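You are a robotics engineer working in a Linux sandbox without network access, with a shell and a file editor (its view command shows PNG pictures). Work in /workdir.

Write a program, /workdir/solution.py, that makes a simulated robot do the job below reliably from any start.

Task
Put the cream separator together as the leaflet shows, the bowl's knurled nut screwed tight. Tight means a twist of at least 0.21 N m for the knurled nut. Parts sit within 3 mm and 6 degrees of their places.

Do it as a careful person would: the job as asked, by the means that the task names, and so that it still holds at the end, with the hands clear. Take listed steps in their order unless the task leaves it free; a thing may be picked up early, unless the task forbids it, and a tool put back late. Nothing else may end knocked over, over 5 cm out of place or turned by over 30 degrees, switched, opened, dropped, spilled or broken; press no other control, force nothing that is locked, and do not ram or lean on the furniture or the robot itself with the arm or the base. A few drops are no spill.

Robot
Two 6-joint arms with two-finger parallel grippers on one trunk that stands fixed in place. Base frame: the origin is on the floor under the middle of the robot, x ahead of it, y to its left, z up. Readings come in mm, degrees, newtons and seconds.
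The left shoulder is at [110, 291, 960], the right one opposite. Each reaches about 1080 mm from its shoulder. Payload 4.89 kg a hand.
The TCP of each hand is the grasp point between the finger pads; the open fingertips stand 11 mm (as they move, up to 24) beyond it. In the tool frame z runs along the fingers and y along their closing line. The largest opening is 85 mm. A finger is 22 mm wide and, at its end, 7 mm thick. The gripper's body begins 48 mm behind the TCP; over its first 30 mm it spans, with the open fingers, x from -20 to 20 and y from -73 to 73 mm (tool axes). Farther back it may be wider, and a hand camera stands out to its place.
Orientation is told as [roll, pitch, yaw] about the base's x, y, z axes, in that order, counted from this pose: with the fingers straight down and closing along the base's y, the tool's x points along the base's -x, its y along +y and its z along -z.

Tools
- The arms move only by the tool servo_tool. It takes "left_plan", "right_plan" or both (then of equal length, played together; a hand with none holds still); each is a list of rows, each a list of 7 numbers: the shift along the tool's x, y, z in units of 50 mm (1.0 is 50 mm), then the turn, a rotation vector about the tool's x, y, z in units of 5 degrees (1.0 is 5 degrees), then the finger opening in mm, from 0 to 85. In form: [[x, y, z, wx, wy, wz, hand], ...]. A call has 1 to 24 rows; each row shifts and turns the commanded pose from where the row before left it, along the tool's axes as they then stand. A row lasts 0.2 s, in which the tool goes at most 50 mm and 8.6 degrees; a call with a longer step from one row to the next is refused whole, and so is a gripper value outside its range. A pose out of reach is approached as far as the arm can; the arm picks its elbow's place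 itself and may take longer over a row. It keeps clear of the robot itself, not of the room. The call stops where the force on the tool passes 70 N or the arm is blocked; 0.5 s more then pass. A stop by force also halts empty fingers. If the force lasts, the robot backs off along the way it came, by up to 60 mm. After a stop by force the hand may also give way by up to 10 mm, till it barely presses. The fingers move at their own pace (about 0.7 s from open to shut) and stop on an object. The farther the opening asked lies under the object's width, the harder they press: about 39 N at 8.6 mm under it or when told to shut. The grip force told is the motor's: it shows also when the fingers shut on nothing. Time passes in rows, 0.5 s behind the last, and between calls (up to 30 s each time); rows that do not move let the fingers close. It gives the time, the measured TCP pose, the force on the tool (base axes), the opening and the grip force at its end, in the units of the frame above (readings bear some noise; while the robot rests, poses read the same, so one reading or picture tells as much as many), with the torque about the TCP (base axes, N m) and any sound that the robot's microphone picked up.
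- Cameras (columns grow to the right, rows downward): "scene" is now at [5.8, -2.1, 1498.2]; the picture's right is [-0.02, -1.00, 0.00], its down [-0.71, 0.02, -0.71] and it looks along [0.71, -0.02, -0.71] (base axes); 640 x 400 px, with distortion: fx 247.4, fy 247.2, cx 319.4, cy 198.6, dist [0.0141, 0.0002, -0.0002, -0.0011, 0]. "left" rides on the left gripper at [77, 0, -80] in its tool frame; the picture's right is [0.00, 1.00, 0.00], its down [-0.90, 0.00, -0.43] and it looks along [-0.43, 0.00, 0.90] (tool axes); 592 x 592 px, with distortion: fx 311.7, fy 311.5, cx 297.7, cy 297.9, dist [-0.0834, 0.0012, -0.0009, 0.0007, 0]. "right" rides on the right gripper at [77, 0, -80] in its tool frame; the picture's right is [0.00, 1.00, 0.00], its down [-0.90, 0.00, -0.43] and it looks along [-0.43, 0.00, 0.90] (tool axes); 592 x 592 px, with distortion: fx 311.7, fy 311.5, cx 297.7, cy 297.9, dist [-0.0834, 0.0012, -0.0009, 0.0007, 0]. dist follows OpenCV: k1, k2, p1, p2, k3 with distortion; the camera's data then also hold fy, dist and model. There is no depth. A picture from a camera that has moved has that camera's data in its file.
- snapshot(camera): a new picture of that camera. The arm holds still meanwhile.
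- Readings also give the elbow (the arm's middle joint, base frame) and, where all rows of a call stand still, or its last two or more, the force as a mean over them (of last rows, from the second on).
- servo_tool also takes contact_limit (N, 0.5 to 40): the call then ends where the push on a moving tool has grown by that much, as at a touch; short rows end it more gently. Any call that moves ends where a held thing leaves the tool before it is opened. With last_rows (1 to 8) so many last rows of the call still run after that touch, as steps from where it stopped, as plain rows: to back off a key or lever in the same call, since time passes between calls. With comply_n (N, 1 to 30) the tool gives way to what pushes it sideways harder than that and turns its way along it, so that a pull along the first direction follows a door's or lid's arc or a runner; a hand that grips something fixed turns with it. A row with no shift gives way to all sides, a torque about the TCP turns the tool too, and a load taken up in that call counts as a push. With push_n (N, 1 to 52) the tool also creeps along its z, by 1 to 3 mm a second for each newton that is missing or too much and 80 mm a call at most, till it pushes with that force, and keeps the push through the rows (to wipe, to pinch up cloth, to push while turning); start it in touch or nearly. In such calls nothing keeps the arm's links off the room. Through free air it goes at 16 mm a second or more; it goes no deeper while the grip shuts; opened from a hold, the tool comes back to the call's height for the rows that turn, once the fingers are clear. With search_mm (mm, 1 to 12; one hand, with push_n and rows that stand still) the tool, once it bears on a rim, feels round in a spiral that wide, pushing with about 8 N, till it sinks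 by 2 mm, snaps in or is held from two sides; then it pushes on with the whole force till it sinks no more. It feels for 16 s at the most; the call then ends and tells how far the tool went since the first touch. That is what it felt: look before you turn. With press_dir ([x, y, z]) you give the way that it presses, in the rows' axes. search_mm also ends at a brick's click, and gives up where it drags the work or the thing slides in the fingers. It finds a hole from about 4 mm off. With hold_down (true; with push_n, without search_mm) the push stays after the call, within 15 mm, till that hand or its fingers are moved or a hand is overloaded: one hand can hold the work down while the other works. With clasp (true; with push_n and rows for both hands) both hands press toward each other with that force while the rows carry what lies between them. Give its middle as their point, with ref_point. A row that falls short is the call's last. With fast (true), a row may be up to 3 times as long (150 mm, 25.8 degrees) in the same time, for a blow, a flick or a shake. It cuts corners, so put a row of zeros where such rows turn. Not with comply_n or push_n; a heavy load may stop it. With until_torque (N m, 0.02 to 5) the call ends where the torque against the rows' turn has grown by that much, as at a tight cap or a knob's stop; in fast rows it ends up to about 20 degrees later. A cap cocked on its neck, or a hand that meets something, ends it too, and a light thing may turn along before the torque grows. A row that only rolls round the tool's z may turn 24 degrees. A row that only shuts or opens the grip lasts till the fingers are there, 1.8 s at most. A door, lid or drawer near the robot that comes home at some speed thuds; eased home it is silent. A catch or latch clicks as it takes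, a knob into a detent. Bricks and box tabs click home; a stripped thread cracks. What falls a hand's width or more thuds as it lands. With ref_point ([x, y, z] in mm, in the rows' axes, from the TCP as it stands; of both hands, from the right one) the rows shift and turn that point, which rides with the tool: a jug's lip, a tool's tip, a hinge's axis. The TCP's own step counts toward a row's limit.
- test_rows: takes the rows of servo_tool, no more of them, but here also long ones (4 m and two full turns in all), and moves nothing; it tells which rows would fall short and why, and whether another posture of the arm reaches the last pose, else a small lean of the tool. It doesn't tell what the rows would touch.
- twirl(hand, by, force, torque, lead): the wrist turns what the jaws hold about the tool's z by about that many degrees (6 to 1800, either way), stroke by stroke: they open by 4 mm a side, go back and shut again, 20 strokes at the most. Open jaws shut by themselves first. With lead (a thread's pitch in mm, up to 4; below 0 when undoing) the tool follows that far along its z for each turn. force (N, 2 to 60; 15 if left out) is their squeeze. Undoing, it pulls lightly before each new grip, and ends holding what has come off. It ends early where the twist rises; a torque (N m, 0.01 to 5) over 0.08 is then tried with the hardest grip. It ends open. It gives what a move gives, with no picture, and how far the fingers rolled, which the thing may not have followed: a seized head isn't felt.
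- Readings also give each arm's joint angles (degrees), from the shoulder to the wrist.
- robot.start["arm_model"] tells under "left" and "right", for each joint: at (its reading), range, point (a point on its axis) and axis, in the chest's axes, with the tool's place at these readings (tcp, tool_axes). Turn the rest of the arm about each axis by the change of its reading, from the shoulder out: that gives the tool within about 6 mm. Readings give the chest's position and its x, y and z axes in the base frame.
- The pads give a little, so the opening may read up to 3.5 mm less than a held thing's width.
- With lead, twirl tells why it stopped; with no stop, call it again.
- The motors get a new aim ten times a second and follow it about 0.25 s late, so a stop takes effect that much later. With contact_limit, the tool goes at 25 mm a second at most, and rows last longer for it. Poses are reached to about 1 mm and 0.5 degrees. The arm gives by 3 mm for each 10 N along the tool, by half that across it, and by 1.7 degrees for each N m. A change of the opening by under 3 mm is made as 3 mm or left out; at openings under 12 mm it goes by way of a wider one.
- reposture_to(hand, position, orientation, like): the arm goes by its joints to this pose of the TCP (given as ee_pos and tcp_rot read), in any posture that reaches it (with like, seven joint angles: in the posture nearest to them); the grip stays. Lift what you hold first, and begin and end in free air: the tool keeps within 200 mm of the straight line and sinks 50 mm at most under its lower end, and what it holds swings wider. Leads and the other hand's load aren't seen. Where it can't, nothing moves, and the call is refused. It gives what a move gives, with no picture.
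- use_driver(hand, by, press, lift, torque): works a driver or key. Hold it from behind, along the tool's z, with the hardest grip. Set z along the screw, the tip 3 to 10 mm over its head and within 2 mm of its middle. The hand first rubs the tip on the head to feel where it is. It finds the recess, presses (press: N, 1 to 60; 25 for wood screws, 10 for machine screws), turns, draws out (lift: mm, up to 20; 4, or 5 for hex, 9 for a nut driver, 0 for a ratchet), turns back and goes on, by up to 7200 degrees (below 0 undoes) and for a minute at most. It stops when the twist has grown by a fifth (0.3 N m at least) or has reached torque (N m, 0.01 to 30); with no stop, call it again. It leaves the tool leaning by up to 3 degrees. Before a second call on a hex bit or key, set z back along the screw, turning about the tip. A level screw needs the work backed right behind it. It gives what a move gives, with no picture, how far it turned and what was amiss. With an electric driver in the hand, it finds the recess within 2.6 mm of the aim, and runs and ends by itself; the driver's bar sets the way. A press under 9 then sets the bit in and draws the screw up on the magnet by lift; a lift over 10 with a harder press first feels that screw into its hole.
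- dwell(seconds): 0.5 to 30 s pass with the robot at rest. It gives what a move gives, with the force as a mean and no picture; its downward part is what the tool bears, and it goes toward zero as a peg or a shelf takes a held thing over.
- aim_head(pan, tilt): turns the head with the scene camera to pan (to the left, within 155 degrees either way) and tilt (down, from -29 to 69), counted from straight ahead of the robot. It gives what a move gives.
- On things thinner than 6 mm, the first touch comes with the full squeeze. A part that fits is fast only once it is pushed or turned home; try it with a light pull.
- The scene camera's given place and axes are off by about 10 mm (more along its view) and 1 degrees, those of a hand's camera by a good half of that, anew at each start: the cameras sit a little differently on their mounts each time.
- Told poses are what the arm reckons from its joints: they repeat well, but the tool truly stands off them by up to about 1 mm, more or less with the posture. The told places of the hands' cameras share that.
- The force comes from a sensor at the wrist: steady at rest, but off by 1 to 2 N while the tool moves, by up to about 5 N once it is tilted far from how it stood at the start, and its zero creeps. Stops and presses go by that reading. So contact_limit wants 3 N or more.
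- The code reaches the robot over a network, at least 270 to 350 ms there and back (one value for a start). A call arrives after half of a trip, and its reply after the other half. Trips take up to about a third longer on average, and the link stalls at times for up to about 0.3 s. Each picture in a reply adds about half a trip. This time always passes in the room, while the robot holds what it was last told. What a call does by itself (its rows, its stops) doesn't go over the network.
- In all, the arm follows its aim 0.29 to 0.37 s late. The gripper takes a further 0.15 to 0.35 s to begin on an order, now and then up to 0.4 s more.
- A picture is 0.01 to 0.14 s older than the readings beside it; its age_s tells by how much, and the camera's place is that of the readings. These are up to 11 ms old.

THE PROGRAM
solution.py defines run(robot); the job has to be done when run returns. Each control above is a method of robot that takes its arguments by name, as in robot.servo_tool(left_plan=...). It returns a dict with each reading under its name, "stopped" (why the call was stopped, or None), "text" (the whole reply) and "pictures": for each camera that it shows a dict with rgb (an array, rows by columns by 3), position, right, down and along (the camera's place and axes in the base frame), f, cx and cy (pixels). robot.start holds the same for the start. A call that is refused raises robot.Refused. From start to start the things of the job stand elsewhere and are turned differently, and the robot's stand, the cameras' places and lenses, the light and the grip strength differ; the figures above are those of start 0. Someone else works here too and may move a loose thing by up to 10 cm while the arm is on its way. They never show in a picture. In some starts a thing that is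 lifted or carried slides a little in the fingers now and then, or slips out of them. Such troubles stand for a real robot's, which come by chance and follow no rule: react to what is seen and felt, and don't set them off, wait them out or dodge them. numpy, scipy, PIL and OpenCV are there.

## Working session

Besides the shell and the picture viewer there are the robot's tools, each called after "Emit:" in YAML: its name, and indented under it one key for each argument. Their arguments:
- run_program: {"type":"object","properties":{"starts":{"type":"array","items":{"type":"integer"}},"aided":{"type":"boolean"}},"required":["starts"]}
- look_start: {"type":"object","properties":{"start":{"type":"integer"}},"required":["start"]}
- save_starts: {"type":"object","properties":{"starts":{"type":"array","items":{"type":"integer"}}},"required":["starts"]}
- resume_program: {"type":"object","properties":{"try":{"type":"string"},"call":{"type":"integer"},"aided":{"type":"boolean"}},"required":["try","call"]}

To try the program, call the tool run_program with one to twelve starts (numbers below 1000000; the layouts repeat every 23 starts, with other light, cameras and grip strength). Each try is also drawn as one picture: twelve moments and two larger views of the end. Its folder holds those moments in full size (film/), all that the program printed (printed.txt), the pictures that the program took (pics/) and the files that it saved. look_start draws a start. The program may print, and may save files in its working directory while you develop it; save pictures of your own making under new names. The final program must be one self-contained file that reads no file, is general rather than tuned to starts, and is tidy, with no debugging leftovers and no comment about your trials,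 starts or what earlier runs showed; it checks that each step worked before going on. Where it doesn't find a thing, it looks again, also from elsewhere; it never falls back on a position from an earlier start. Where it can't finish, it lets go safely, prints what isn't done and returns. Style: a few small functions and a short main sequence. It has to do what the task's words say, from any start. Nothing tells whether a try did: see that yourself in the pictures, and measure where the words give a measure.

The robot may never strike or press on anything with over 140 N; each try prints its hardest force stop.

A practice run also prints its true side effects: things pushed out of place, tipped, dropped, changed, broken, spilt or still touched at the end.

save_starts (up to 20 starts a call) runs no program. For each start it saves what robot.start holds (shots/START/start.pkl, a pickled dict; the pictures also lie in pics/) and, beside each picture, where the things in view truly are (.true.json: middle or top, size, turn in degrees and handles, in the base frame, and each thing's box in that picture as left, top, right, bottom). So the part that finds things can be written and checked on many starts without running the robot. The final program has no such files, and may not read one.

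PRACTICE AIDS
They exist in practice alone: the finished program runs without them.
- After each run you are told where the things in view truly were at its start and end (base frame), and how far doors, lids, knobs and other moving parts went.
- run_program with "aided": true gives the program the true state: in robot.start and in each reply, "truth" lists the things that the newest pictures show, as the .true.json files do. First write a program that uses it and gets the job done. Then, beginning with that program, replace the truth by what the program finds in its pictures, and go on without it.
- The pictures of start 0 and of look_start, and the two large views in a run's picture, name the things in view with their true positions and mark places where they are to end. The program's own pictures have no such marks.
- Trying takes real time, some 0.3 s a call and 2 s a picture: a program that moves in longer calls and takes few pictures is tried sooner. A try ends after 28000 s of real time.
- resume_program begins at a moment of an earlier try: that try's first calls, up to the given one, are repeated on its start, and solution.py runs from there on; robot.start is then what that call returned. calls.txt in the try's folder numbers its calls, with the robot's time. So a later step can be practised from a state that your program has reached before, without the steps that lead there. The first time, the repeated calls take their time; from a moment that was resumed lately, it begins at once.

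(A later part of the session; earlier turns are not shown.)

```bash
cd /workdir && cat src/40_bench.py
```

```text
# ---------------------------------------------------------------- what stands where

@dataclass(eq=False)
class Thing:
    shape: Shape
    pose: Pose

    def __iter__(self):
        return iter((self.shape, self.pose))

    @property
    def middle(self):
        return self.pose.apply(self.shape.height / 2 * UP)

    @property
    def tilt(self):
        return angle_between(self.pose.R[:, 2], UP)

    @property
    def fallen(self):
        """Whether the part lies otherwise than it does at rest on the table."""
        if self.shape is PEG:
            return abs(self.tilt - 87) > 6 or self.pose.p[2] > TABLE + 9
        return self.tilt > 6

    @property
    def skin(self):
        """Points all over the part."""
        points = [circle(r, z, 16) for r, z in self.shape.section] + [np.linspace(0 * UP, self.shape.height * UP, 9)]
        if self.shape is PEG:
            points = [points[-1], PEG.HEAD + np.array(list(product((-19, 19), (-7, 7), (-10, 10))))]
        return self.pose.apply(np.vstack(points + [PIPES.get(self.shape, np.zeros((1, 3)))]))


def best_turn(views, thing, marks, radii=None, screens=(), period=360):
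    """The turn at which a row of marks shows the part's colour, and edges at these radii; and how well it does."""
    shape, pose = thing
    angles = np.arange(0, period, 0.5)
    local = np.array([marks @ turn(angle * UP).T for angle in angles])
    points = pose.apply(local)
    along = unit(points[:, -1:] - points[:, :1])
    votes, counts = np.zeros((2, len(angles)))
    for view in views:
        seen = visible(view, shape, pose, local.reshape(-1, 3), screens).reshape(len(angles), -1)
        right = view.at(view.mask(shape.colour), view.project(points))
        if radii is not None:
            side = radii[:, None] * unit(np.cross(along, view.eye.p - points))
            pixels, normals = view.normals(np.array([points + side, points - side]), along)
            right = (0.4 + 0.6 * right) * alignment(view.at(view.field, pixels), normals).mean(0)
        votes, counts = votes + (seen * right).sum(1), counts + seen.sum(1)
    share = votes / np.maximum(counts, len(marks) * 0.7)
    near = np.arange(-24, 25)
    peak = max(range(len(angles)), key=lambda i: share[(i + near[22:-22]) % len(angles)].sum())
    weights = np.maximum(share[(peak + near) % len(angles)] - 0.5 * share[peak], 0)
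    return angles[peak] + 0.5 * near @ weights / max(weights.sum(), 1e-6), share[peak]


def largest(mask, least):
    """The largest patch of a mask, without what is narrower than least cells."""
    labels = ndimage.label(ndimage.binary_opening(mask, np.ones((least, least))))[0]
    return ((labels == np.bincount(labels[labels > 0], minlength=1).argmax()) & (labels > 0)).astype(np.uint8)


def distance_map(mask):
    """For cells of 5 mm, the distance from the mask; below 0 within it."""
    outside, inside = (cv2.distanceTransform(m, cv2.DIST_L2, 5).clip(0, 400) for m in (1 - mask, mask))
    return 5 * (outside - inside)


def left_end(views):
    """How far the table reaches to the left, where it meets the wall."""
    ys = np.arange(300, 900, 2.0)
    cells = np.stack(np.meshgrid(np.arange(650, 1150, 10.0), ys, [TABLE]), -1)[:, :, 0]
    green = np.any([view.shows(cells) & view.at(view.mask(GREEN), view.project(cells)) for view in views], 0)
    return ys[green.mean(1) > 0.3].max(initial=500)


class Bench:
    """The table, the housing with what is built on it, and the loose parts."""

    def __init__(self, views, centre):
        self.housing = Thing(HOUSING, upright(*centre, TABLE))
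        feet = np.vstack([np.array([[98, 0, 6], [101, 0, 6]]) @ turn(a * UP).T for a in (60, 180, 300)])
        self.facing = (best_turn(views, self.housing, feet, period=120)[0] + 60) % 120 - 60
        self.stack, self.loose, self.stands = [self.housing], [], []
        self.last_seen, self.tried, self.searches = {}, [], 0
        self.cells = np.stack(np.meshgrid(np.arange(400, 1400, 5.0), np.arange(-900, 900, 5.0), [TABLE]), -1)[:, :, 0]
        top = largest(self.seen_as(views, GREEN), 5)
        self.inland = -distance_map(cv2.fillConvexPoly(top, cv2.convexHull(cv2.findNonZero(top)), 1))
        self.to_leaflet = self.to_board = self.left_end = None

    def map_fixtures(self, views):
        """Maps the board, its stands and the leaflet, and finds the table's end at the wall."""
        self.left_end = left_end(views)
        wood = cv2.morphologyEx(self.seen_as(views, WOOD, 10).astype(np.uint8), cv2.MORPH_CLOSE, np.ones((9, 9)))
        self.to_board = distance_map(largest(wood & (self.inland > 0), 25))
        tall = self.seen_as(views, GREY) & ~self.seen_as(views, GREEN)
        self.to_leaflet = distance_map(largest(tall & (self.to_board > 10) & (self.inland > 15), 9))
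        self.stands = [Thing(STAND, thing.pose.at_height(TABLE)) for thing in self.loose if thing.shape.rest > TABLE]

    @property
    def things(self):
        return self.stack + self.loose

    def missing(self, shape):
        return COUNTS[shape] - sum(thing.shape is shape for thing in self.things)

    def forget(self, thing):
        self.loose.remove(thing)
        self.last_seen[thing.shape] = thing.middle

    def seated(self, shape):
        return next(thing for thing in self.stack if thing.shape is shape)

    def goals(self, seat):
        """The poses in which a part may end on its seat."""
        return [upright(*self.seated(seat.guide).pose.p[:2], seat.height, self.facing + yaw) for yaw in seat.yaws]

    def ahead_of(self, seat):
        """The bench as it will be when the turn of this part of the tower comes."""
        later = copy(self)
        for earlier in TOWER[:TOWER.index(seat)]:
            if all(thing.shape is not earlier.shape for thing in self.stack):
                later.stack = later.stack + [Thing(earlier.shape, later.goals(earlier)[0])]
                later.loose = [thing for thing in later.loose if thing.shape is not earlier.shape]
        return later

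    def seen_as(self, views, colour, height=0):
        """Which cells some view shows in this colour, known parts left aside."""
        cells = self.cells + height * UP
        return np.any([view.shows(cells) & view.at(view.mask(colour) & ~view.covered(self.things), view.project(cells))
                       for view in views], 0)

    def lookup(self, grid, points):
        index = np.round((points[..., :2] - self.cells[0, 0, :2]) / 5).astype(int)
        return grid[index[..., 1].clip(0, grid.shape[0] - 1), index[..., 0].clip(0, grid.shape[1] - 1)]

    def on_stand(self, places):
        return np.any([apart(places, stand.pose.p) < 6 for stand in self.stands], 0)

    def room_for(self, shape, places, level=TABLE):
        """At which places a part can rest at this level, and is not in another's place."""
        free = self.lookup(self.inland, places) > 5
        if self.stands and shape is not PEG:
            free &= self.on_stand(places) if level > TABLE else self.lookup(self.to_board, places) > 0
        for thing in [self.housing] + self.loose:
            if thing.shape is not PEG:
                least = 0.8 * sum(45 if s is TANK else s.radius for s in (thing.shape, shape))
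                free &= apart(places, thing.pose.p) > least
        return free

    def screens(self, view, point, but=None):
        """The parts that may stand between the camera and a point."""
        def near(thing):
            line, offset = (view.eye.p - point)[:2], (thing.pose.p - point)[:2]
            share = np.clip(offset @ line / max(line @ line, 1), 0, 1)
            return np.linalg.norm(offset - share * line) < thing.shape.radius + 60
        return [thing for thing in self.things if thing is not but and thing.shape.height > 40 and near(thing)]

    def refit(self, view, thing, windows=(4, 2.5, 1.5, 1.5), but=None):
        """A sighting of a thing that rests about where it is thought to."""
        screens = self.screens(view, thing.middle, but or thing)
        if thing.shape is PEG:
            return fit_lying_peg(view, thing.pose, screens, windows)
        seen = fit([view], *thing, (4, 4, 0.3), screens=screens, windows=windows)
        seen.pose = Pose(seen.pose.at_height(thing.pose.p[2]).p, thing.pose.R)
        return seen

    def judge(self, views, thing, unseen=0.0):
        """How well the views agree that a thing is there; its pose is taken from the best of them."""
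        seen = [self.refit(view, thing, (3, 1.5)) for view in views if view.shows(thing.middle + 10 * UP)]
        seen = sorted((s for s in seen if s.share > 0.4), key=lambda s: -s.worth)[:2]
        if not seen:
            return unseen
        thing.pose = seen[0].pose
        return np.mean([s.worth for s in seen]) * (0.8 + 0.1 * len(seen))

    def suspects(self, views, shape, level):
        """What looks like a part at rest at this level, in any of the views."""
        found = []
        for view in views:
            for seen in search(view, shape, view.on_plane(view.centre, TABLE)[0], 400, level, self.missing(shape) + 2,
                               lambda places: self.room_for(shape, places, level)):
                thing = Thing(shape, seen.pose if shape is PEG else upright(*seen.pose.p[:2], level))
                if seen.worth > 0.35 and all(np.linalg.norm(thing.middle - other.middle) > 4 for other in found):
                    found.append(thing)
        return found

    def take_stock(self, views, shapes=COUNTS, least=0.45):
        """Adds the parts that the views show at rest and that are not known yet."""
        for shape in filter(self.missing, shapes):
            levels = {shape.rest, TABLE} if self.stands else {shape.rest}
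            found = [(self.judge(views, thing), level, thing)
                     for level in levels for thing in self.suspects(views, shape, level)]
            for worth, level, thing in sorted(found, key=lambda entry: -entry[0]):
                log('  stock', shape.name, thing.middle, round(worth, 2)) if worth > 0.3 else None #DBG
                if self.missing(shape) and worth > least and self.room_for(shape, thing.middle[None], level)[0]:
                    self.align(views, thing)
                    self.loose.append(thing)

    def align(self, views, thing):
        """Turns a spout's x along its pipe; false if the views do not show that."""
        if thing.shape not in PIPES:
            return True
        others = [other for other in self.things if other is not thing and other.shape.radius > 40]
        yaw, share = best_turn(views, thing, PIPES[thing.shape], PIPE_RADII, others)
        log('  pipe', thing.shape.name, round(heading(thing.pose.R[:, 0]), 1), 'by', round(wrap(yaw), 1), round(share, 2)) #DBG
        if share > 0.3:
            thing.pose = thing.pose @ upright(0, 0, 0, yaw)
        return share > 0.3

    def odd_patches(self, view, shape):
        """The mask of what has a part's colour and lies over the table, and is no known thing."""
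        alike = [thing for thing in self.things if shape.colour in (thing.shape.colour, BLACK) or thing is self.housing]
        known = view.covered(alike)
        pixels = np.r_[np.argwhere(view.mask(shape.colour) & ~known), [(0, 0)]]
        ground = view.on_plane(pixels[:, ::-1], TABLE)
        odd = (self.lookup(self.inland, ground) > 0) & (self.lookup(self.to_leaflet, ground) > 10) & view.shows(ground)
        mask = np.zeros(known.shape, np.uint8)
        mask[tuple(pixels[odd].T)] = 1
        if shape is not SEAL:
            mask = cv2.morphologyEx(mask, cv2.MORPH_OPEN, np.ones((5, 5)))
        for patch in cv2.findContours(cv2.dilate(mask, np.ones((7, 7))), cv2.RETR_EXTERNAL, cv2.CHAIN_APPROX_SIMPLE)[0]:
            if len(patch) > 8:
                cv2.fillConvexPoly(mask, cv2.convexHull(patch), 1)
        return mask > 0, known

    def strays(self, views, shape, near):
        """Places where several views show something that may be this part, the likeliest first."""
        cells = self.cells[::2, ::2, None] + np.arange(6, 330, 12)[:, None] * UP
        room = np.any([apart(cells, thing.middle) < thing.shape.radius for thing in self.stack], 0)
        room = (room | (cells[..., 2] < TABLE + 2 * shape.radius + 50)) & (self.lookup(self.inland, cells) > 0)
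        ayes, noes = np.zeros((2, room.sum()))
        for view in views:
            shown, pixels = view.shows(cells[room]), view.project(cells[room])
            odd, known = (view.at(mask, pixels) for mask in self.odd_patches(view, shape))
            ayes, noes = ayes + (shown & odd), noes + (shown & ~odd & ~known)
        solid = np.zeros(room.shape, bool)
        solid[room] = (ayes >= 2) & (noes <= ayes / 3)
        labels, count = ndimage.label(solid)
        lumps = [cells[labels == label] for label in range(1, count + 1)]
        lumps = [lump for lump in lumps if len(lump) > min(shape.radius ** 2 * shape.height / 3000, 20) + 1]
        log('  strays', [(l.mean(0).round().tolist(), len(l)) for l in lumps][:9]) #DBG
        lumps.sort(key=lambda lump: (apart(lump.mean(0), near) + 150) / min(len(lump), 2 * shape.radius) ** 0.5)
        return [lump.mean(0) for lump in lumps]

    def clearance(self, points, but=None):
        """The least distance of points from the other parts, the stands, the leaflet and the wall."""
        gaps = [np.maximum(self.lookup(self.to_leaflet, points) + 0.2 * (points[:, 2] - TABLE), points[:, 2] - 1080),
                self.left_end + 25 - points[:, 1]]
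        if but is None or but.skin[:, 2].min() < BOARD - 3:
            gaps.append(np.maximum(self.lookup(self.to_board, points), points[:, 2] - BOARD))
        for thing in self.things + self.stands:
            local = thing.pose.inverse().apply(points)
            if thing is not but:
                gaps.append(thing.shape.distance(local))
            if thing.shape in PIPES:
                offsets = local[:, None] - PIPES[thing.shape]
                gaps.append(np.maximum(np.linalg.norm(offsets[..., :2], axis=2), offsets[..., 2]).min(1) - 10)
        return np.min(gaps)

    def headroom(self, points):
        """How far points have to rise to pass over everything; loose parts may have been moved a little."""
        tops = np.full(len(points), TABLE + 45)
        for thing in self.things:
            skin, middle = thing.skin, thing.middle
            near = apart(points, middle) < apart(skin, middle).max() + (20 if thing in self.stack else 100)
            tops[near] = np.maximum(tops[near], skin[:, 2].max())
        return max((tops + 20 - points[:, 2]).max(), 0)


# ---------------------------------------------------------------- the first look round

def sight_housing(view, centre, span):
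    """The housing in a view whose camera may sit some way off its told place."""
    seen = [s for rise in range(-21, 22, 3) for s in search(view, HOUSING, centre, span, TABLE + rise, most=1)]
    seen = [fit([view], HOUSING, s.pose, (5, 5, 5), (0.3, 0.3, 0)) for s in sorted(seen, key=lambda s: -s.worth)[:4]]
    return best_of(s for s in seen if s.worth > 0.55)


def park(arm, height=1100.0):
    """Takes an arm out of the other's way."""
    aside = arm.reachable(Pose(np.array([500, 480 * arm.sign, max(height, arm.pose.p[2])]), tool_axes(0)))
    if apart(arm.pose.p, aside.p) > 25 or arm.pose.p[2] < height - 10:
        arm.roam(arm.pose.at_height(aside.p[2]), aside)


def view_from(arm, pose):
    arm.opening = 85.0
    arm.roam(pose)
    return arm.look()


def overview(arm, shift=0.0, height=1090.0):
    """Views of this arm's half of the table, the last one toward its middle."""
    return [view_from(arm, Pose(np.array([x + shift, y * arm.sign + shift, height]), tool_axes(0, lean)))
            for x, y, lean in ((630, 440, 0), (850, 400, 20), (760, 100, 5))]


def view_housing(arm, views):
    """Looks at the housing from several sides, which shows where it is and how the camera sits."""
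    for retry in (0, -60, 60):
        seen = sight_housing((overview(arm, retry) if retry else views)[-1], (780, 0), 280)
        if seen is None:
            continue
        bearing = arm.bearing(seen.pose.p) + retry / 3
        above = arm.reachable(Pose(seen.pose.at_height(990).p, tool_axes(bearing)))
        close = [view_from(arm, Pose(above.p - drop * UP, tool_axes(bearing + yaw)))
                 for drop, yaw in ((0, 0), (70, -100), (70, 0), (70, 100))]
        sightings = [(view, HOUSING, s.pose, HOUSING) for view in close if (s := sight_housing(view, seen.pose.p, 30))]
        arm.roam(above)
        if len(sightings) >= 3:
            return close, calibrate(arm, sightings)
    raise Trouble("the housing is not to be seen")


def survey(arms):
    """Finds the housing and the loose parts, and calibrates both hand cameras on them."""
    wide, close, centres = [], [], []
    park(arms[1])
    arms[0].left_limit = left_end([view_from(arms[0], Pose(np.array([630, 320, 1090.0]), tool_axes(0)))]) - 50
    for arm in arms:
        wide += overview(arm)
        views, centre = view_housing(arm, wide)
        close += views
        park(arm)
    bench = Bench(wide + close, centre)
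    bench.take_stock(wide + close[::4])
    for arm in arms:
        sightings = [(view, thing, fit([view], *thing, (5, 5, 1), screens=bench.screens(view, thing.pose.p, thing)))
                     for thing in bench.things for view in wide + close if view.arm is arm and thing.shape is not PEG]
        centres.append(calibrate(arm, [(view, key.shape, s.pose, key) for view, key, s in sightings if s.worth > 0.6]))
    bench.housing.pose = upright(*np.mean(centres, 0), TABLE)
    log('centres', centres) #DBG
    for thing in bench.loose:
        bench.judge(wide + close, thing)
    bench.take_stock(wide + close[::4])
    bench.map_fixtures(wide + close)
    arms[0].left_limit = bench.left_end - 30
    log('left end', bench.left_end) #DBG
    return bench
```

```bash
cd /workdir && cat src/50_hands.py
```

```text
# ---------------------------------------------------------------- planning a move

@dataclass
class Grip:
    """The width between the pads, where they bear on a part and how far the fingertips reach past that place."""
    width: float
    height: float
    depth: float
    floor: float
    play: float
    offset: float = 0.0
    roll: float = 0.0

    def tool(self, yaw, lean, side=0):
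        """The tool's pose in the part's frame, with the fingertips no lower than the floor."""
        axes = tool_axes(yaw, lean, -self.roll * side)
        tips = self.height * UP + side * self.offset * towards(yaw + 90) + self.depth * axes[:, 2]
        tool = Pose(tips - fingertip(self.width) * axes[:, 2], axes)
        return tool.shifted(max(self.floor - self.lowest(tool), 0) * UP)

    def lowest(self, tool):
        """The height of the lowest corner of the fingertips."""
        return tool.apply(fingertip(self.width) * UP)[2] - np.abs(tool.R[2, :2]) @ [11, self.width / 2 + 7]


GRIPS = {BASE: Grip(17.6, 62, 14, 35, 20), SEAL: Grip(6, 2, 4.5, -8, 9, 31.8, 15), DISC: Grip(56, 1, 4, -8, 12),
         TOP_DISC: Grip(25, 26, 7, 18, 16), HOOD: Grip(34, 49, 8, 40, 18), NUT: Grip(31.6, 8, 6, 1.5, 14),
         SKIM: Grip(4.5, 55, 5, 45, 10, 60.3), CREAM: Grip(4.8, 42, 7, 28, 12, 60.3),
         CHAMBER: Grip(59.2, 32, 12, 14, 16), FLOAT: Grip(12.8, 25, 7, 17.5, 10),
         TANK: Grip(7.5, 88, 14, 62, 20, 84.6, 13)}
FLAT_GRIPS = {DISC: replace(GRIPS[DISC], floor=-0.7), SEAL: replace(GRIPS[SEAL], floor=-1)}
GIRTH_GRIPS = {shape: Grip(2 * shape.radius, height, 8, -np.inf, 15)
               for shape, height in {BASE: 5, DISC: 1, TOP_DISC: 1, HOOD: 11, NUT: 6, FLOAT: 6}.items()}
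BOWL_GRIP, PIPE_GRIP = Grip(68, 12, 9, -5, 17), Grip(18.5, 0, 8, -8, 30)
CAMERA_BOX = np.array([(x, y, z) for x, z in ((58, -66), (71, -72), (85, -79), (98, -85), (105, -115))
                       for y in (-24, 0, 24)])
FLANGE, NUT_DOWN = 850.0, 906.5
PITCH, TWIST = 1.5, 0.35


def hull(opening):
    """Points on the outside of the gripper, its camera and the wrist, in the tool's frame."""
    half, tip = opening / 2, fingertip(opening)
    corners = np.array([(11, half, tip), (11, half + 7, tip), (11, half + 9, tip - 20), (13, half + 14, tip - 38),
                        (18, half / 2 + 48, -45), (20, half / 4 + 63, -72), (35, 38, -100), (42, 42, -230)])
    side = np.vstack([np.linspace(a, b, 3 + int(abs(a[2] - b[2]) / 15)) for a, b in zip(corners, corners[1:])])
    body = [side * [a, b, 1] for a, b in product((-1, 0, 1), (-1, 1))] + [side[-12:] * [a, 0, 1] for a in (-1, 1)]
    return np.vstack(body + [CAMERA_BOX, list(product((-20, 0, 20), (-25, 0, 25), (-48,)))])


def peg_grasps(peg):
    """The lying peg is taken by its head or, to be laid elsewhere, by its shaft."""
    grips = [(along, Grip(11.5, 0, 4.5, 0, 9, roll=12)) for along in (25, 50, 75)]
    if not peg.fallen:
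        grips.append((110, Grip(14.2 if abs(peg.pose.R[2, 0]) > 0.5 else 37.4, 2, 8, 0, 10)))
    for (along, grip), flip, lean, side in product(grips, (0, 180), range(-60, 46, 5), (-1, 0, 1)):
        place = peg.pose.apply(along * UP)
        if grip.roll or not side:
            tool = replace(grip, floor=TABLE + 1 - place[2]).tool(heading(peg.pose.R[:, 2]) + flip, lean, side)
            yield abs(lean) / 3 + 8 * abs(side), grip, tool.shifted(place)


def fallen_grasps(thing):
    """A fallen part is taken from any side, where it is usually held or round its widest place."""
    usual, ground = GRIPS[thing.shape], max(thing.skin[:, 2].min(), TABLE)
    ways = [(usual, lean) for lean in (range(-45, 46, 15) if usual.offset else range(-90, 91, 10))]
    if thing.shape in GIRTH_GRIPS:
        ways += [(GIRTH_GRIPS[thing.shape], lean) for lean in range(50, 311, 10)]
    for (grip, lean), side, yaw in product(ways, (-1, 1) if usual.offset else (0,), range(0, 360, 15)):
        tool = thing.pose @ grip.tool(yaw, lean, side)
        sunk = max(ground + 0.5 - grip.lowest(tool), 0)
        if sunk < min(grip.depth - 2, 5):
            cost = angle_between(tool.R[:, 2], -UP) / 3 + 40 * abs(tool.R[2, 1]) + 2 * sunk
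            yield cost, grip, tool.shifted(sunk * UP)


def standing_grasps(thing, bench):
    """A standing part is taken from above; the seal on its bar only where it hangs free."""
    raised = thing.pose.p[2] > BOARD + 6
    grip = GRIPS[thing.shape] if raised else FLAT_GRIPS.get(thing.shape, GRIPS[thing.shape])
    on_bar = thing.shape is SEAL and raised and bench.on_stand(thing.pose.p)
    yaws = (-10, 0, 10, 170, 180, 190) if on_bar else range(0, 360, 10)
    leans = (0,) if thing.shape in FLAT_GRIPS and not raised else (0, 6, 12, 18, 24, 30, 38, 45)
    for lean, side, yaw in product(leans, (-1, 1) if grip.offset else (0,), yaws):
        yield lean, grip, thing.pose @ grip.tool(yaw, lean, side)


def grasps(thing, bench):
    """Ways to take a thing, as (cost, grip, tool pose)."""
    if thing.shape is PEG:
        return peg_grasps(thing)
    return fallen_grasps(thing) if thing.fallen else standing_grasps(thing, bench)


@dataclass
class Plan:
    """How an arm is to take a thing and bring it to a goal; held is the thing's pose in the tool's frame."""
    arm: Arm
    thing: Thing
    grip: Grip
    held: Pose
    goal: Pose
    cost: float

    def tool(self, pose):
        return pose @ self.held.inverse()

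    @property
    def carried(self):
        return Thing(self.thing.shape, self.arm.pose @ self.held)

    @property
    def gripped(self):
        return -3.5 < self.arm.width - self.grip.width < 3


def strain(arm, tool, rise):
    """How awkward a pose is for an arm; infinite where it cannot take it and rise from it."""
    if tool.R[2, 2] > -0.3 or tool.apply(CAMERA_BOX)[:, 2].min() < TABLE + 10:
        return np.inf
    spare = arm.spare(tool.shifted(rise * UP))
    spare = min(spare, arm.spare(tool)) if spare > 3 else spare
    twist = abs(wrap(heading(tool.R[:, 1]) - 90 - arm.bearing(tool.p)))
    return max(20 - spare, 0) + twist / 15 if spare > 3 else np.inf


def crowding(arm, bench, tool, opening, but):
    """How near the hand and the arm come to other things; infinite where they would touch."""
    points = hull(opening)
    gap = min(bench.clearance(tool.apply(points), but), bench.clearance(arm.links(tool)) - 55,
              tool.apply(points[points[:, 2] < -30])[:, 2].min() - TABLE)
    return 2 * max(12 - gap, 0) if gap > 1.5 else np.inf


def staleness(arm, bench, tool):
    """A way that was tried in vain counts against those like it."""
    return 15 * sum(other is arm and np.linalg.norm(turn_vector(axes.T @ tool.R)) < 25 for other, axes in bench.tried)


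def plan_move(arms, bench, thing, goals, rise):
    """The easiest way to take a thing and to bring it down from rise mm above one of goals(grip, held)."""
    def ending(goal):
        askew = 0 if thing.shape is PEG else 2 * angle_between(goal.R[:, 2], UP)
        return askew + strain(arm, goal @ held.inverse(), rise)

    lift = 45 if thing.middle[2] < TABLE + 70 else rise
    ways = [(cost + strain(arm, tool, lift), arm, grip, tool) for cost, grip, tool in grasps(thing, bench)
            for arm in arms]
    best = Plan(None, thing, None, None, None, np.inf)
    for cost, arm, grip, tool in sorted(ways, key=lambda way: way[0]):
        if cost >= best.cost:
            break
        held, opening = tool.inverse() @ thing.pose, grip.width + grip.play
        goal = min(goals(grip, held), key=ending, default=None)
        if goal is None or (cost := cost + ending(goal) + staleness(arm, bench, tool)) >= best.cost:
            continue
        cost += crowding(arm, bench, tool, opening, thing)
        if cost < best.cost and apart(goal.p, bench.housing.pose.p) > 50:
            cost += crowding(arm, bench, goal @ held.inverse(), opening, thing)
        if cost < best.cost:
            best = Plan(arm, thing, grip, held, goal, cost)
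    return best if best.arm else None


def plan_seating(arms, bench, thing, seat):
    """A plan that brings a thing to its seat; the peg has to be held by its head, with its tip in the camera's view."""
    def goals(grip, held):
        fits = thing.shape is not PEG or (not grip.roll and 0.48 < -held.R[0, 2] < 0.83 and held.R[2, 2] < 0)
        return bench.goals(seat) if fits else []
    return None if thing.fallen else plan_move(arms, bench, thing, goals, seat.entry + 12 - seat.height)


def resting_places(bench, thing):
    """Poses for a thing on free parts of the table, the roomiest and handiest first."""
    poses = []
    for x, y, yaw in product(range(640, 900, 40), range(-520, 560, 40), range(0, 360, 30)):
        if thing.shape is PEG:
            pose = lying_peg(np.array([x, y]), yaw, abs(thing.pose.R[2, 0]) > 0.5)
        elif yaw == 0 or thing.shape in PIPES:
            pose = upright(x, y, TABLE, yaw)
        else:
            continue
        skin = Thing(thing.shape, pose).skin
        room = min(bench.clearance(skin), bench.lookup(bench.inland, skin).min(),
                   apart(pose.p, bench.housing.pose.p) - 170)
        if room > 15:
            poses.append((apart(pose.p, thing.pose.p) / 10 - min(room, 70 if thing.fallen else 45), pose))
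    return [pose for _, pose in sorted(poses, key=lambda pair: pair[0])]


def ways_down(thing, place, held):
    """The poses in which a thing so held may be put down at a place: upright, or else askew, to fall upright."""
    if thing.shape is PEG:
        return [place]
    fingers, poses = held.R[2], []
    leans = (70, 60, 50, 40, 25) if thing.fallen else (90,)
    for tilt in sorted({max(angle_between(fingers, -UP) - lean, 0) for lean in leans}):
        tipped = Thing(thing.shape, Pose(0 * UP, turn(tilt * unit(np.cross(fingers, -UP)))))
        lowered = tipped.pose.shifted((8 * (tilt > 0) - tipped.skin[:, 2].min()) * UP - tipped.middle * [1, 1, 0])
        poses += [place @ upright(0, 0, 0, yaw) @ lowered for yaw in range(0, 1 if thing.shape in PIPES else 360, 20)]
    return poses


def plan_shift(arms, bench, thing, seat):
    """A plan that lays a thing where it can be taken for its seat later on."""
    if not plan_move(arms, bench, thing, lambda grip, held: [thing.pose], 45):
        return None
    others, plans = copy(bench), []
    others.loose, others.tried = [other for other in bench.loose if other is not thing], []
    later = others.ahead_of(seat) if seat in TOWER else others
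    for place in resting_places(others, thing)[:120]:
        if any(apart(place.p, plan.goal.p) < 80 for plan in plans):
            continue
        onward = plan_seating(arms, later, Thing(thing.shape, place), seat)
        if onward and onward.cost < 45:
            plans += filter(None, [plan_move(arms, bench, thing, lambda grip, held: ways_down(thing, place, held), 45)])
        if len(plans) == 4 or any(not Thing(thing.shape, plan.goal).fallen for plan in plans):
            break
    return min(plans, key=lambda plan: plan.cost, default=None)
```

```bash
cd /workdir && cat src/60_work.py src/90_main.py
```

```text
# ---------------------------------------------------------------- moving a part

def clear_over(arm, bench, pose):
    """The pose, raised until the arm, the hand and what it holds are over everything."""
    load = hull(arm.opening)
    if arm.hold:
        load = np.vstack([load, Thing(arm.hold.thing.shape, arm.hold.held).skin])
    for _ in range(4):
        pose = arm.reachable(pose)
        links = (arm.links(pose)[:, None] + circle(45, -40, 6)).reshape(-1, 3)
        rise = bench.headroom(np.vstack([pose.apply(load), links]))
        if rise < 2:
            break
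        pose = pose.shifted(rise * UP)
    return arm.reachable(pose)


def travel(arm, bench, goal):
    """Goes up, across and down to the goal, as high as is needed to pass over everything."""
    way = [clear_over(arm, bench, pose) for pose in [arm.pose] + arm.line(arm.pose, goal, 40)]
    heights = ndimage.maximum_filter1d([pose.p[2] for pose in way], 3)
    heights = np.minimum(np.maximum.accumulate(heights), np.maximum.accumulate(heights[::-1])[::-1])
    way = [arm.reachable(pose.at_height(z)) for pose, z in zip(way, heights)]
    lifted = arm.reachable(arm.pose.shifted(min(heights[0] - arm.pose.p[2], 40) * UP))
    if not arm.follow(arm.line(arm.pose, lifted, 45) + way[:1] + way + way[-1:] + arm.line(way[-1], goal, 45)):
        raise Trouble("the hand lost its load or did not get through")


def spot(arm, bench, thing):
    """Takes a close look at a thing; true if it stands as it was thought to."""
    view, before, level = arm.look(), copy(thing), thing.pose.p[2]
    seen = bench.refit(view, thing)
    if seen.worth < 0.6:
        for other in search(view, thing.shape, thing.middle, 15, level, 1):
            pose = other.pose if thing.shape is PEG else Pose(other.pose.at_height(level).p, thing.pose.R)
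            seen = best_of([seen, bench.refit(view, Thing(thing.shape, pose), but=thing)])
    log('spot', thing.shape.name, seen.pose.p, seen.pose.p - thing.pose.p, round(seen.match, 2), round(seen.colour, 2), round(seen.share, 2)) #DBG
    if seen.worth < 0.4:
        bench.forget(thing)
        return False
    thing.pose = seen.pose
    bench.align([view], thing)
    return np.linalg.norm(thing.skin - before.skin, axis=1).max() < 8


def check_hold(plan):
    """Makes sure that the part is still in the hand and notes how it sits there; returns the picture."""
    arm, (shape, pose) = plan.arm, plan.carried
    if not plan.gripped:
        raise Trouble(f"the {shape.name} is not in the hand")
    if plan.thing.fallen:
        return None
    view, pads = arm.look(), arm.pose @ upright(0, 0, fingertip(plan.grip.width) - plan.grip.depth)
    freedom = ((4, 1, 6), (8, 12, 6)) if plan.grip.offset else ((4, 0.3, 6), (0.5, 12, 0.5))
    seen = hunt(view, shape, pose, *freedom, frame=pads)
    log('hold', shape.name, seen.pose.p - pose.p, turn_vector(seen.pose.R @ pose.R.T), round(seen.match, 2), round(seen.colour, 2), round(seen.share, 2)) #DBG
    if seen.match < 0.3:
        raise Trouble(f"the {shape.name} is not seen in the hand")
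    plan.held = arm.pose.inverse() @ (Pose(seen.pose.p, pose.R) if shape is SEAL else seen.pose)
    return view


def pick(arms, bench, plan):
    """Takes the planned thing; false if it turns out to stand elsewhere."""
    arm, thing, grip = plan.arm, plan.thing, plan.grip
    log('plan', thing.shape.name, arm.side, round(thing.tilt), *arm.yaw_and_lean(plan.tool(thing.pose)), '->', *arm.yaw_and_lean(plan.tool(plan.goal)), plan.goal.p, round(Thing(thing.shape, plan.goal).tilt), 'cost', round(plan.cost), grip.width) #DBG
    park(arms[arm is arms[0]])
    tool = plan.tool(thing.pose)
    rise = max(thing.skin[:, 2].max() - tool.apply(hull(grip.width))[:, 2].min(), 0) + 8
    arm.opening = 85.0
    travel(arm, bench, arm.reachable(tool.shifted((rise + 20) * UP)))
    if not thing.fallen and not spot(arm, bench, thing):
        return False
    tool = plan.tool(thing.pose)
    bench.forget(thing)
    bench.tried.append((arm, tool.R))
    arm.grip(grip.width + grip.play)
    ahead = tool @ upright(0, 0, -35) if thing.fallen else tool.shifted(rise * UP)
    if not arm.move(ahead, tool, step=5.0, contact_limit=5):
        raise Trouble(f"the fingers met something on the way to the {thing.shape.name}")
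    arm.settle(tool)
    arm.grip(grip.width - 12)
    held = arm.pose.inverse() @ thing.pose
    plan.held = held.shifted([0, plan.held.p[1] - held.p[1], 0])
    arm.hold = plan
    if not arm.move(arm.pose.shifted(30 * UP), step=6.0):
        raise Trouble(f"the {thing.shape.name} did not come up")
    check_hold(plan)
    return True


def release(plan, top):
    """Lets go and rises until the fingertips are over this height."""
    arm = plan.arm
    arm.grip(plan.grip.width + plan.grip.play)
    arm.hold = None
    rise = max(top - arm.pose.apply(hull(arm.opening))[:, 2].min(), 0)
    arm.move(arm.pose.shifted((rise + 3) * UP), step=10.0)
    arm.opening = 85.0
    arm.roam(arm.pose.shifted(30 * UP))
    arm.grip(85)


def lay_down(bench, plan):
    """Sets the held thing down at the plan's goal; if that is askew, it has to be looked for again."""
    arm, thing = plan.arm, Thing(plan.thing.shape, plan.goal)
    travel(arm, bench, arm.reachable(plan.tool(plan.goal).shifted(30 * UP)))
    with suppress(Trouble):
        check_hold(plan)
    arm.move(*(plan.tool(plan.goal).shifted(rise * UP) for rise in (22, -4)), step=2.0, contact_limit=3)
    release(plan, thing.skin[:, 2].max())
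    bench.loose.append(thing)
    if plan.thing.fallen:
        bench.forget(thing)


def aim(bench, plan, seat):
    """Looks at the held part and at what guides it; returns the tool's pose with the part on its seat."""
    view, guide = check_hold(plan), bench.seated(seat.guide)
    seen = fit([view], *guide, (1, 1, 0), screens=[plan.carried] + [t for t in bench.stack if t is not guide])
    log('  guide', guide.shape.name, seen.pose.p - guide.pose.p, round(seen.match, 2), round(seen.share, 2)) #DBG
    centre = seen.pose.p if seen.worth > 0.55 else guide.pose.p
    if seat.guide is not HOUSING and seat.shape is not PEG:
        centre = (centre + bench.housing.pose.p) / 2
    return plan.tool(Pose(np.r_[centre[:2], seat.height], plan.goal.R))


def insert(bench, plan, seat):
    """Lowers the held part until it is home, or as far as the fingers may go."""
    arm, above = plan.arm, seat.entry - seat.height
    travel(arm, bench, plan.tool(plan.goal).shifted((above + 10) * UP))
    for attempt in range(4):
        home = aim(bench, plan, seat)
        floor = max(FLANGE, seat.height) if seat.shape in (SEAL, DISC) else TABLE
        short = max(floor - home.apply(hull(plan.grip.width))[:, 2].min(), -4)
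        arm.settle(home.shifted((above + 4) * UP))
        if short >= above - 30 or arm.move(home.shifted((max(short, 0) + 8) * UP), step=4.0, contact_limit=5):
            arm.move(home.shifted(short * UP), step=1.5, contact_limit=4)
        if arm.pose.p[2] - home.p[2] > max(short, 0) + 2 and attempt and plan.gripped:
            arm.send([[0] * 6] * 3, push_n=6, search_mm=3, press_dir=(-arm.pose.R[2]).tolist())
            arm.move(arm.pose.at_height(home.p[2] + short), step=1.5, contact_limit=4)
        log('put', seat.shape.name, plan.carried.pose.p, 'over seat', round(arm.pose.p[2] - home.p[2], 1), 'short', round(short, 1), arm.force) #DBG
        if not plan.gripped or arm.pose.p[2] - home.p[2] < max(short, 0) + 2:
            return
        arm.move(arm.pose.at_height(home.p[2] + above + 8), step=6.0)
    raise Trouble(f"the {seat.shape.name} does not go in")


def sits(bench, thing, seat):
    """Whether a thing is where its seat is; a spout may still be turned."""
    goal = bench.goals(seat)[0]
    turned = abs(wrap(2 * (heading(thing.pose.R[:, 0]) - heading(goal.R[:, 0])))) / 2 if thing.shape is PEG else 0
    return apart(thing.pose.p, goal.p) < 2.5 and -6 < thing.pose.p[2] - goal.p[2] < 3 and max(thing.tilt, turned) < 4.5


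def over_seat(arm, bench, seat, yaw):
    """A pose from which the hand's camera sees a seat."""
    place = bench.goals(seat)[0].p + (seat.shape.height + 50) * UP
    return clear_over(arm, bench, Pose(place, tool_axes(arm.bearing(place) + yaw)))


def check_seated(arm, bench, seat, goal):
    """Looks at how the part sits, from more sides if in doubt, and enters it as seated."""
    shape, views = seat.shape, []
    screens = [thing for thing in bench.stack if thing.shape in (BASE, CHAMBER, TANK)]
    for yaw in (0, 80, -80):
        views.append(view_from(arm, over_seat(arm, bench, seat, yaw)) if yaw else arm.look())
        seen = best_of(fit(views, shape, goal.shifted(z * UP), (1, 1, 3), (2, 2, 3), screens) for z in (0, 3, 6, -3))
        log('sits', shape.name, seen.pose.p - goal.p, turn_vector(seen.pose.R @ goal.R.T), round(seen.match, 2), round(seen.colour, 2), round(seen.share, 2)) #DBG
        if seen.worth > 0.3 and sits(bench, Thing(shape, seen.pose), seat):
            bench.stack.append(Thing(shape, Pose(seen.pose.at_height(seat.height).p, goal.R)))
            return True
    bench.last_seen[shape] = goal.p
    if seen.worth > 0.5:
        bench.loose.append(Thing(shape, seen.pose))
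    raise Trouble(f"the {shape.name} does not sit right")


def true_pipe(arms, bench, seat):
    """True if a seated spout's pipe is seen to point its way; if not, it is turned there."""
    def on_pipe(yaw):
        return upright(*goal.p, yaw) @ PIPE_GRIP.tool(180, 0).shifted(PIPES[seat.shape][5])

    spout, goal = bench.seated(seat.shape), bench.goals(seat)[0]
    due = heading(goal.R[:, 0])
    arm, other = arms if due > 0 else arms[::-1]
    park(other)
    arm.opening = 85.0
    travel(arm, bench, arm.reachable(on_pipe(due).shifted(70 * UP)))
    if not bench.align([arm.look()], spout):
        raise Trouble(f"the pipe of the {seat.shape.name} is not seen")
    yaw = due + wrap(heading(spout.pose.R[:, 0]) - due)
    if abs(yaw - due) < 2.5:
        return True
    arm.grip(PIPE_GRIP.width + PIPE_GRIP.play)
    if not arm.move(on_pipe(yaw).shifted(60 * UP), on_pipe(yaw), step=5.0, contact_limit=5):
        raise Trouble(f"the fingers met something on the way to the pipe of the {seat.shape.name}")
    arm.grip(PIPE_GRIP.width - 4)
    arm.move(*map(on_pipe, np.linspace(yaw, due, 6)), step=3.0, contact_limit=8)
    arm.grip(PIPE_GRIP.width + PIPE_GRIP.play)
    arm.move(arm.pose.shifted(70 * UP), step=10.0)
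    return False


def true_pipes(arms, bench):
    built = [thing.shape for thing in bench.stack]
    return all([true_pipe(arms, bench, seat) for seat in TOWER if seat.shape in PIPES and seat.shape in built])


# ---------------------------------------------------------------- the nut

def hold_bowl(arm, bench):
    """Takes the bowl from the side, so that it cannot spin with the nut."""
    foot, table = bench.seated(BASE).pose.p, copy(bench)
    table.stack = []
    ways = [(abs(lean - 58) + abs(yaw) / 3, BOWL_GRIP.tool(arm.bearing(foot) + yaw, lean).shifted(foot))
            for lean, yaw in product((52, 58, 64), range(-60, 61, 10))]
    tool = min(ways, key=lambda way: way[0] + strain(arm, way[1], 0) + crowding(arm, table, way[1], 85, None))[1]
    log('tighten', arm.side, *arm.yaw_and_lean(tool)) #DBG
    arm.opening = 85.0
    travel(arm, bench, tool @ upright(0, 0, -65))
    if not arm.move(tool, step=5.0, contact_limit=5):
        raise Trouble("the hand cannot get at the bowl")
    arm.settle(tool)
    arm.grip(BOWL_GRIP.width - 12)
    if abs(arm.width - BOWL_GRIP.width) > 4:
        raise Trouble("the bowl is not in the hand")


def screw_nut(arm, bench):
    """Turns the nut until the wrist feels it tight and the camera sees it down on the hood."""
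    def on_nut():
        return Pose(nut.pose.p + (3 + fingertip(GRIPS[NUT].width)) * UP, tool_axes(arm.bearing(nut.pose.p)))

    nut, stiff = bench.seated(NUT), False
    for _ in range(8):
        arm.opening = 85.0
        travel(arm, bench, on_nut().shifted(35 * UP))
        view = arm.look()
        seen = best_of(fit([view], NUT, nut.pose.shifted(z * UP), (1, 1, 3), (2, 2, 0)) for z in range(-3, 5))
        log('nut', seen.pose.p, turn_vector(seen.pose.R @ nut.pose.R.T), round(seen.match, 2), round(seen.worth, 2), stiff) #DBG
        nut.pose = upright(*seen.pose.p) if seen.worth > 0.4 else nut.pose
        if stiff and nut.pose.p[2] < NUT_DOWN:
            return
        arm.grip(GRIPS[NUT].width + 16)
        arm.move(on_nut(), step=5.0, contact_limit=6)
        arm.settle(on_nut())
        height = arm.pose.p[2]
        if stiff:
            arm.read(arm.robot.twirl(hand=arm.side, by=-120, lead=-PITCH, force=40))
        arm.read(arm.robot.twirl(hand=arm.side, by=840, lead=PITCH, torque=TWIST))
        stiff = "torque" in (arm.reply["stopped"] or "")
        nut.pose = nut.pose.shifted(min(arm.pose.p[2] - height, 0) * UP)
        arm.opening = GRIPS[NUT].width + 20
        arm.move(arm.pose.shifted(20 * UP), step=10.0)
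    raise Trouble("the nut does not come tight")


def tighten(arms, bench):
    """One hand holds the bowl while the other screws the nut down."""
    turner, holder = sorted(arms, key=lambda arm: apart(arm.base, bench.housing.pose.p))
    park(turner)
    try:
        hold_bowl(holder, bench)
        screw_nut(turner, bench)
    finally:
        park(turner)
        holder.grip(85)
        holder.move(holder.pose @ upright(0, 0, -65), step=10.0)
        holder.move((holder.pose @ upright(0, 0, -40)).shifted(40 * UP))
    return True


# ---------------------------------------------------------------- finding what is missing

def views_round(arms, bench, shape, place):
    """Views of a place from three sides, from high enough to pass over the part that may lie there."""
    arm, other = arms if place[1] > bench.housing.pose.p[1] else arms[::-1]
    park(other)
    arm.opening, views = 85.0, []
    for yaw in (-100, 0, 100):
        axes = tool_axes(arm.bearing(place) + yaw + 25 * np.sin(bench.searches), 15)
        pose = clear_over(arm, bench, Pose(np.r_[place[:2], TABLE + 25] - 80 * axes[:, 2], axes))
        travel(arm, bench, arm.reachable(pose.shifted((shape.radius + shape.height / 2) * UP)))
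        views.append(arm.look())
    return views


def as_at_rest(thing):
    """A located part, set upright and on the table or the board if it is nearly so."""
    if thing.shape is SEAL and thing.tilt > 90:
        thing.pose = thing.pose @ Pose(SEAL.height * UP, turn([180, 0, 0]))
    if thing.shape is not PEG and not thing.fallen:
        x, y, z = thing.pose.p
        thing.pose = upright(x, y, next((level for level in (TABLE, BOARD) if abs(z - level) < 3.5), z))
    return thing


def look_round(arms, bench, shape, place):
    """Looks for a missing part near a place, however it may lie."""
    for _ in range(2):
        views = views_round(arms, bench, shape, place)
        bench.take_stock(views, [shape], 0.55)
        places = bench.strays(views, shape, place) if bench.missing(shape) else []
        if not places or apart(places[0], place) < 60:
            break
        place = places[0]
    for place in places[:2]:
        seen = locate(views, ALL_ROUND[shape], place, bench.things)
        thing = as_at_rest(Thing(shape, seen.pose))
        log('located', shape.name, thing.middle, round(Thing(shape, seen.pose).tilt), seen.pose.p, round(seen.match, 2), round(seen.colour, 2), round(seen.share, 2)) #DBG
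        known = any(other.shape is shape and apart(other.middle, thing.middle) < 10 for other in bench.things)
        if seen.match > 0.33 and seen.colour > 0.4 and not known:
            bench.align(views, thing)
            return bench.loose.append(thing)


def look_again(arms, bench, shape):
    """Looks the whole table over from new places, and then more closely at what may be the missing part."""
    views, height = [], max(1060, *(thing.skin[:, 2].max() + 60 for thing in bench.things))
    for arm in arms:
        park(arm, height)
    for arm in arms:
        views += overview(arm, 60 * np.sin(2.4 * bench.searches + 0.5), height)
        park(arm, height)
    bench.loose = [thing for thing in bench.loose if thing.fallen or bench.judge(views, thing, unseen=1) > 0.35]
    bench.take_stock(views)
    for place in bench.strays(views, shape, bench.last_seen.get(shape, bench.housing.middle))[:3]:
        if bench.missing(shape):
            look_round(arms, bench, shape, place)


def find(arms, bench, shape):
    """The loose parts of this shape, the nearest to the housing first; none while one of them is missing."""
    if bench.missing(shape) and shape in bench.last_seen:
        look_round(arms, bench, shape, bench.last_seen[shape])
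    if bench.missing(shape):
        look_again(arms, bench, shape)
        bench.searches += 1
    things = [thing for thing in bench.loose if thing.shape is shape and not bench.missing(shape)]
    return sorted(things, key=lambda thing: (not thing.fallen, apart(thing.pose.p, bench.housing.pose.p)))


# ---------------------------------------------------------------- the job

def put_back(bench, plan):
    """Lays a held thing where it stood or, if that is no place for it, on a free part of the table."""
    thing = plan.thing
    places = [thing.pose] if thing.pose.p[2] < TABLE + 30 and not thing.fallen else []
    for place in places + resting_places(bench, thing):
        for pose in ways_down(thing, place, plan.held):
            tool = plan.tool(pose)
            if strain(plan.arm, tool, 30) < np.inf and crowding(plan.arm, bench, tool, plan.arm.width, thing) < np.inf:
                plan.goal = pose
                return lay_down(bench, plan)
    raise Trouble(f"there is no place for the {thing.shape.name}")


def recover(arms, bench):
    """Frees the hands after a mishap: what one still holds goes back on the table."""
    for arm in arms:
        if arm.hold and arm.width > arm.hold.grip.width - 3.5:
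            put_back(bench, arm.hold)
        elif arm.hold:
            bench.last_seen[arm.hold.thing.shape], arm.hold = arm.hold.carried.middle, None
        if arm.pose.p[2] < 1090:
            arm.move(arm.reachable(arm.pose.shifted(60 * UP)), step=10.0)
        arm.grip(85)


def shift_aside(arms, bench, thing, seat):
    plan = plan_shift(arms, bench, thing, seat)
    if plan is None:
        bench.forget(thing)
        raise Trouble(f"there is no way to take the {thing.shape.name}")
    if pick(arms, bench, plan):
        lay_down(bench, plan)


def make_way(arms, bench, seat):
    """Shifts a part that the tower would put out of reach; true once it stands well."""
    for thing in find(arms, bench, seat.shape):
        return plan_seating(arms, bench.ahead_of(seat), thing, seat) or shift_aside(arms, bench, thing, seat)
    raise Trouble(f"the {seat.shape.name} is not to be found")


def install(arms, bench, seat):
    """One step of the leaflet; true once the part is seen on its seat."""
    things, goal = find(arms, bench, seat.shape), bench.goals(seat)[0]
    for thing in things:
        if sits(bench, thing, seat):
            bench.forget(thing)
    if bench.missing(seat.shape):
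        if apart(bench.last_seen.get(seat.shape, 0 * UP), goal.p) > 40:
            raise Trouble(f"the {seat.shape.name} is not to be found")
        park(arms[0])
        travel(arms[1], bench, over_seat(arms[1], bench, seat, 0))
        return check_seated(arms[1], bench, seat, goal)
    plan = plan_seating(arms, bench, things[0], seat)
    if plan is None:
        return shift_aside(arms, bench, things[0], seat)
    if not pick(arms, bench, plan):
        return False
    insert(bench, plan, seat)
    release(plan, max(seat.entry, seat.height + seat.shape.height))
    return check_seated(plan.arm, bench, seat, plan.goal)


def persist(step, arms, bench, *details):
    """Tries a step until it has worked, and frees the hands after each mishap."""
    bench.tried, shaken = [], False
    for _ in range(10):
        try:
            if shaken:
                recover(arms, bench)
            shaken = False
            if step(arms, bench, *details):
                return
        except (Trouble, arms[0].robot.Refused) as trouble:
            print("Mishap:", trouble)
            log('MISHAP', trouble) #DBG
            shaken = True
    raise Trouble("trying again did not help")


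def leaflet():
    """The steps of the job, each as its name, its function and what else that takes."""
    steps = [(f"fit the {seat.shape.name}", install, seat) for seat in BOWL] + [("tighten the nut", tighten)]
    steps += [(f"get the {seat.shape.name} within reach", make_way, seat) for seat in TOWER[1:]]
    for seat in TOWER:
        steps.append((f"fit the {seat.shape.name}", install, seat))
        if seat.shape in PIPES:
            steps.append((f"point the {seat.shape.name}", true_pipes))
    return steps


def run(robot):
    arms, steps = [Arm(robot, side) for side in ("left", "right")], leaflet()
    try:
        bench = survey(arms)
        while steps:
            _, step, *details = steps[0]
            persist(step, arms, bench, *details)
            steps.pop(0)
        print("The separator is put together.")
    except (Trouble, robot.Refused) as trouble:
        print(f"Stopped, as {trouble}. Not done:", ", ".join(name for name, *_ in steps))
    for arm in arms:
        if arm.hold:
            arm.move(arm.pose.at_height(TABLE), step=3.0, contact_limit=4)
            release(arm.hold, arm.pose.p[2] + 30)
        park(arm)
```

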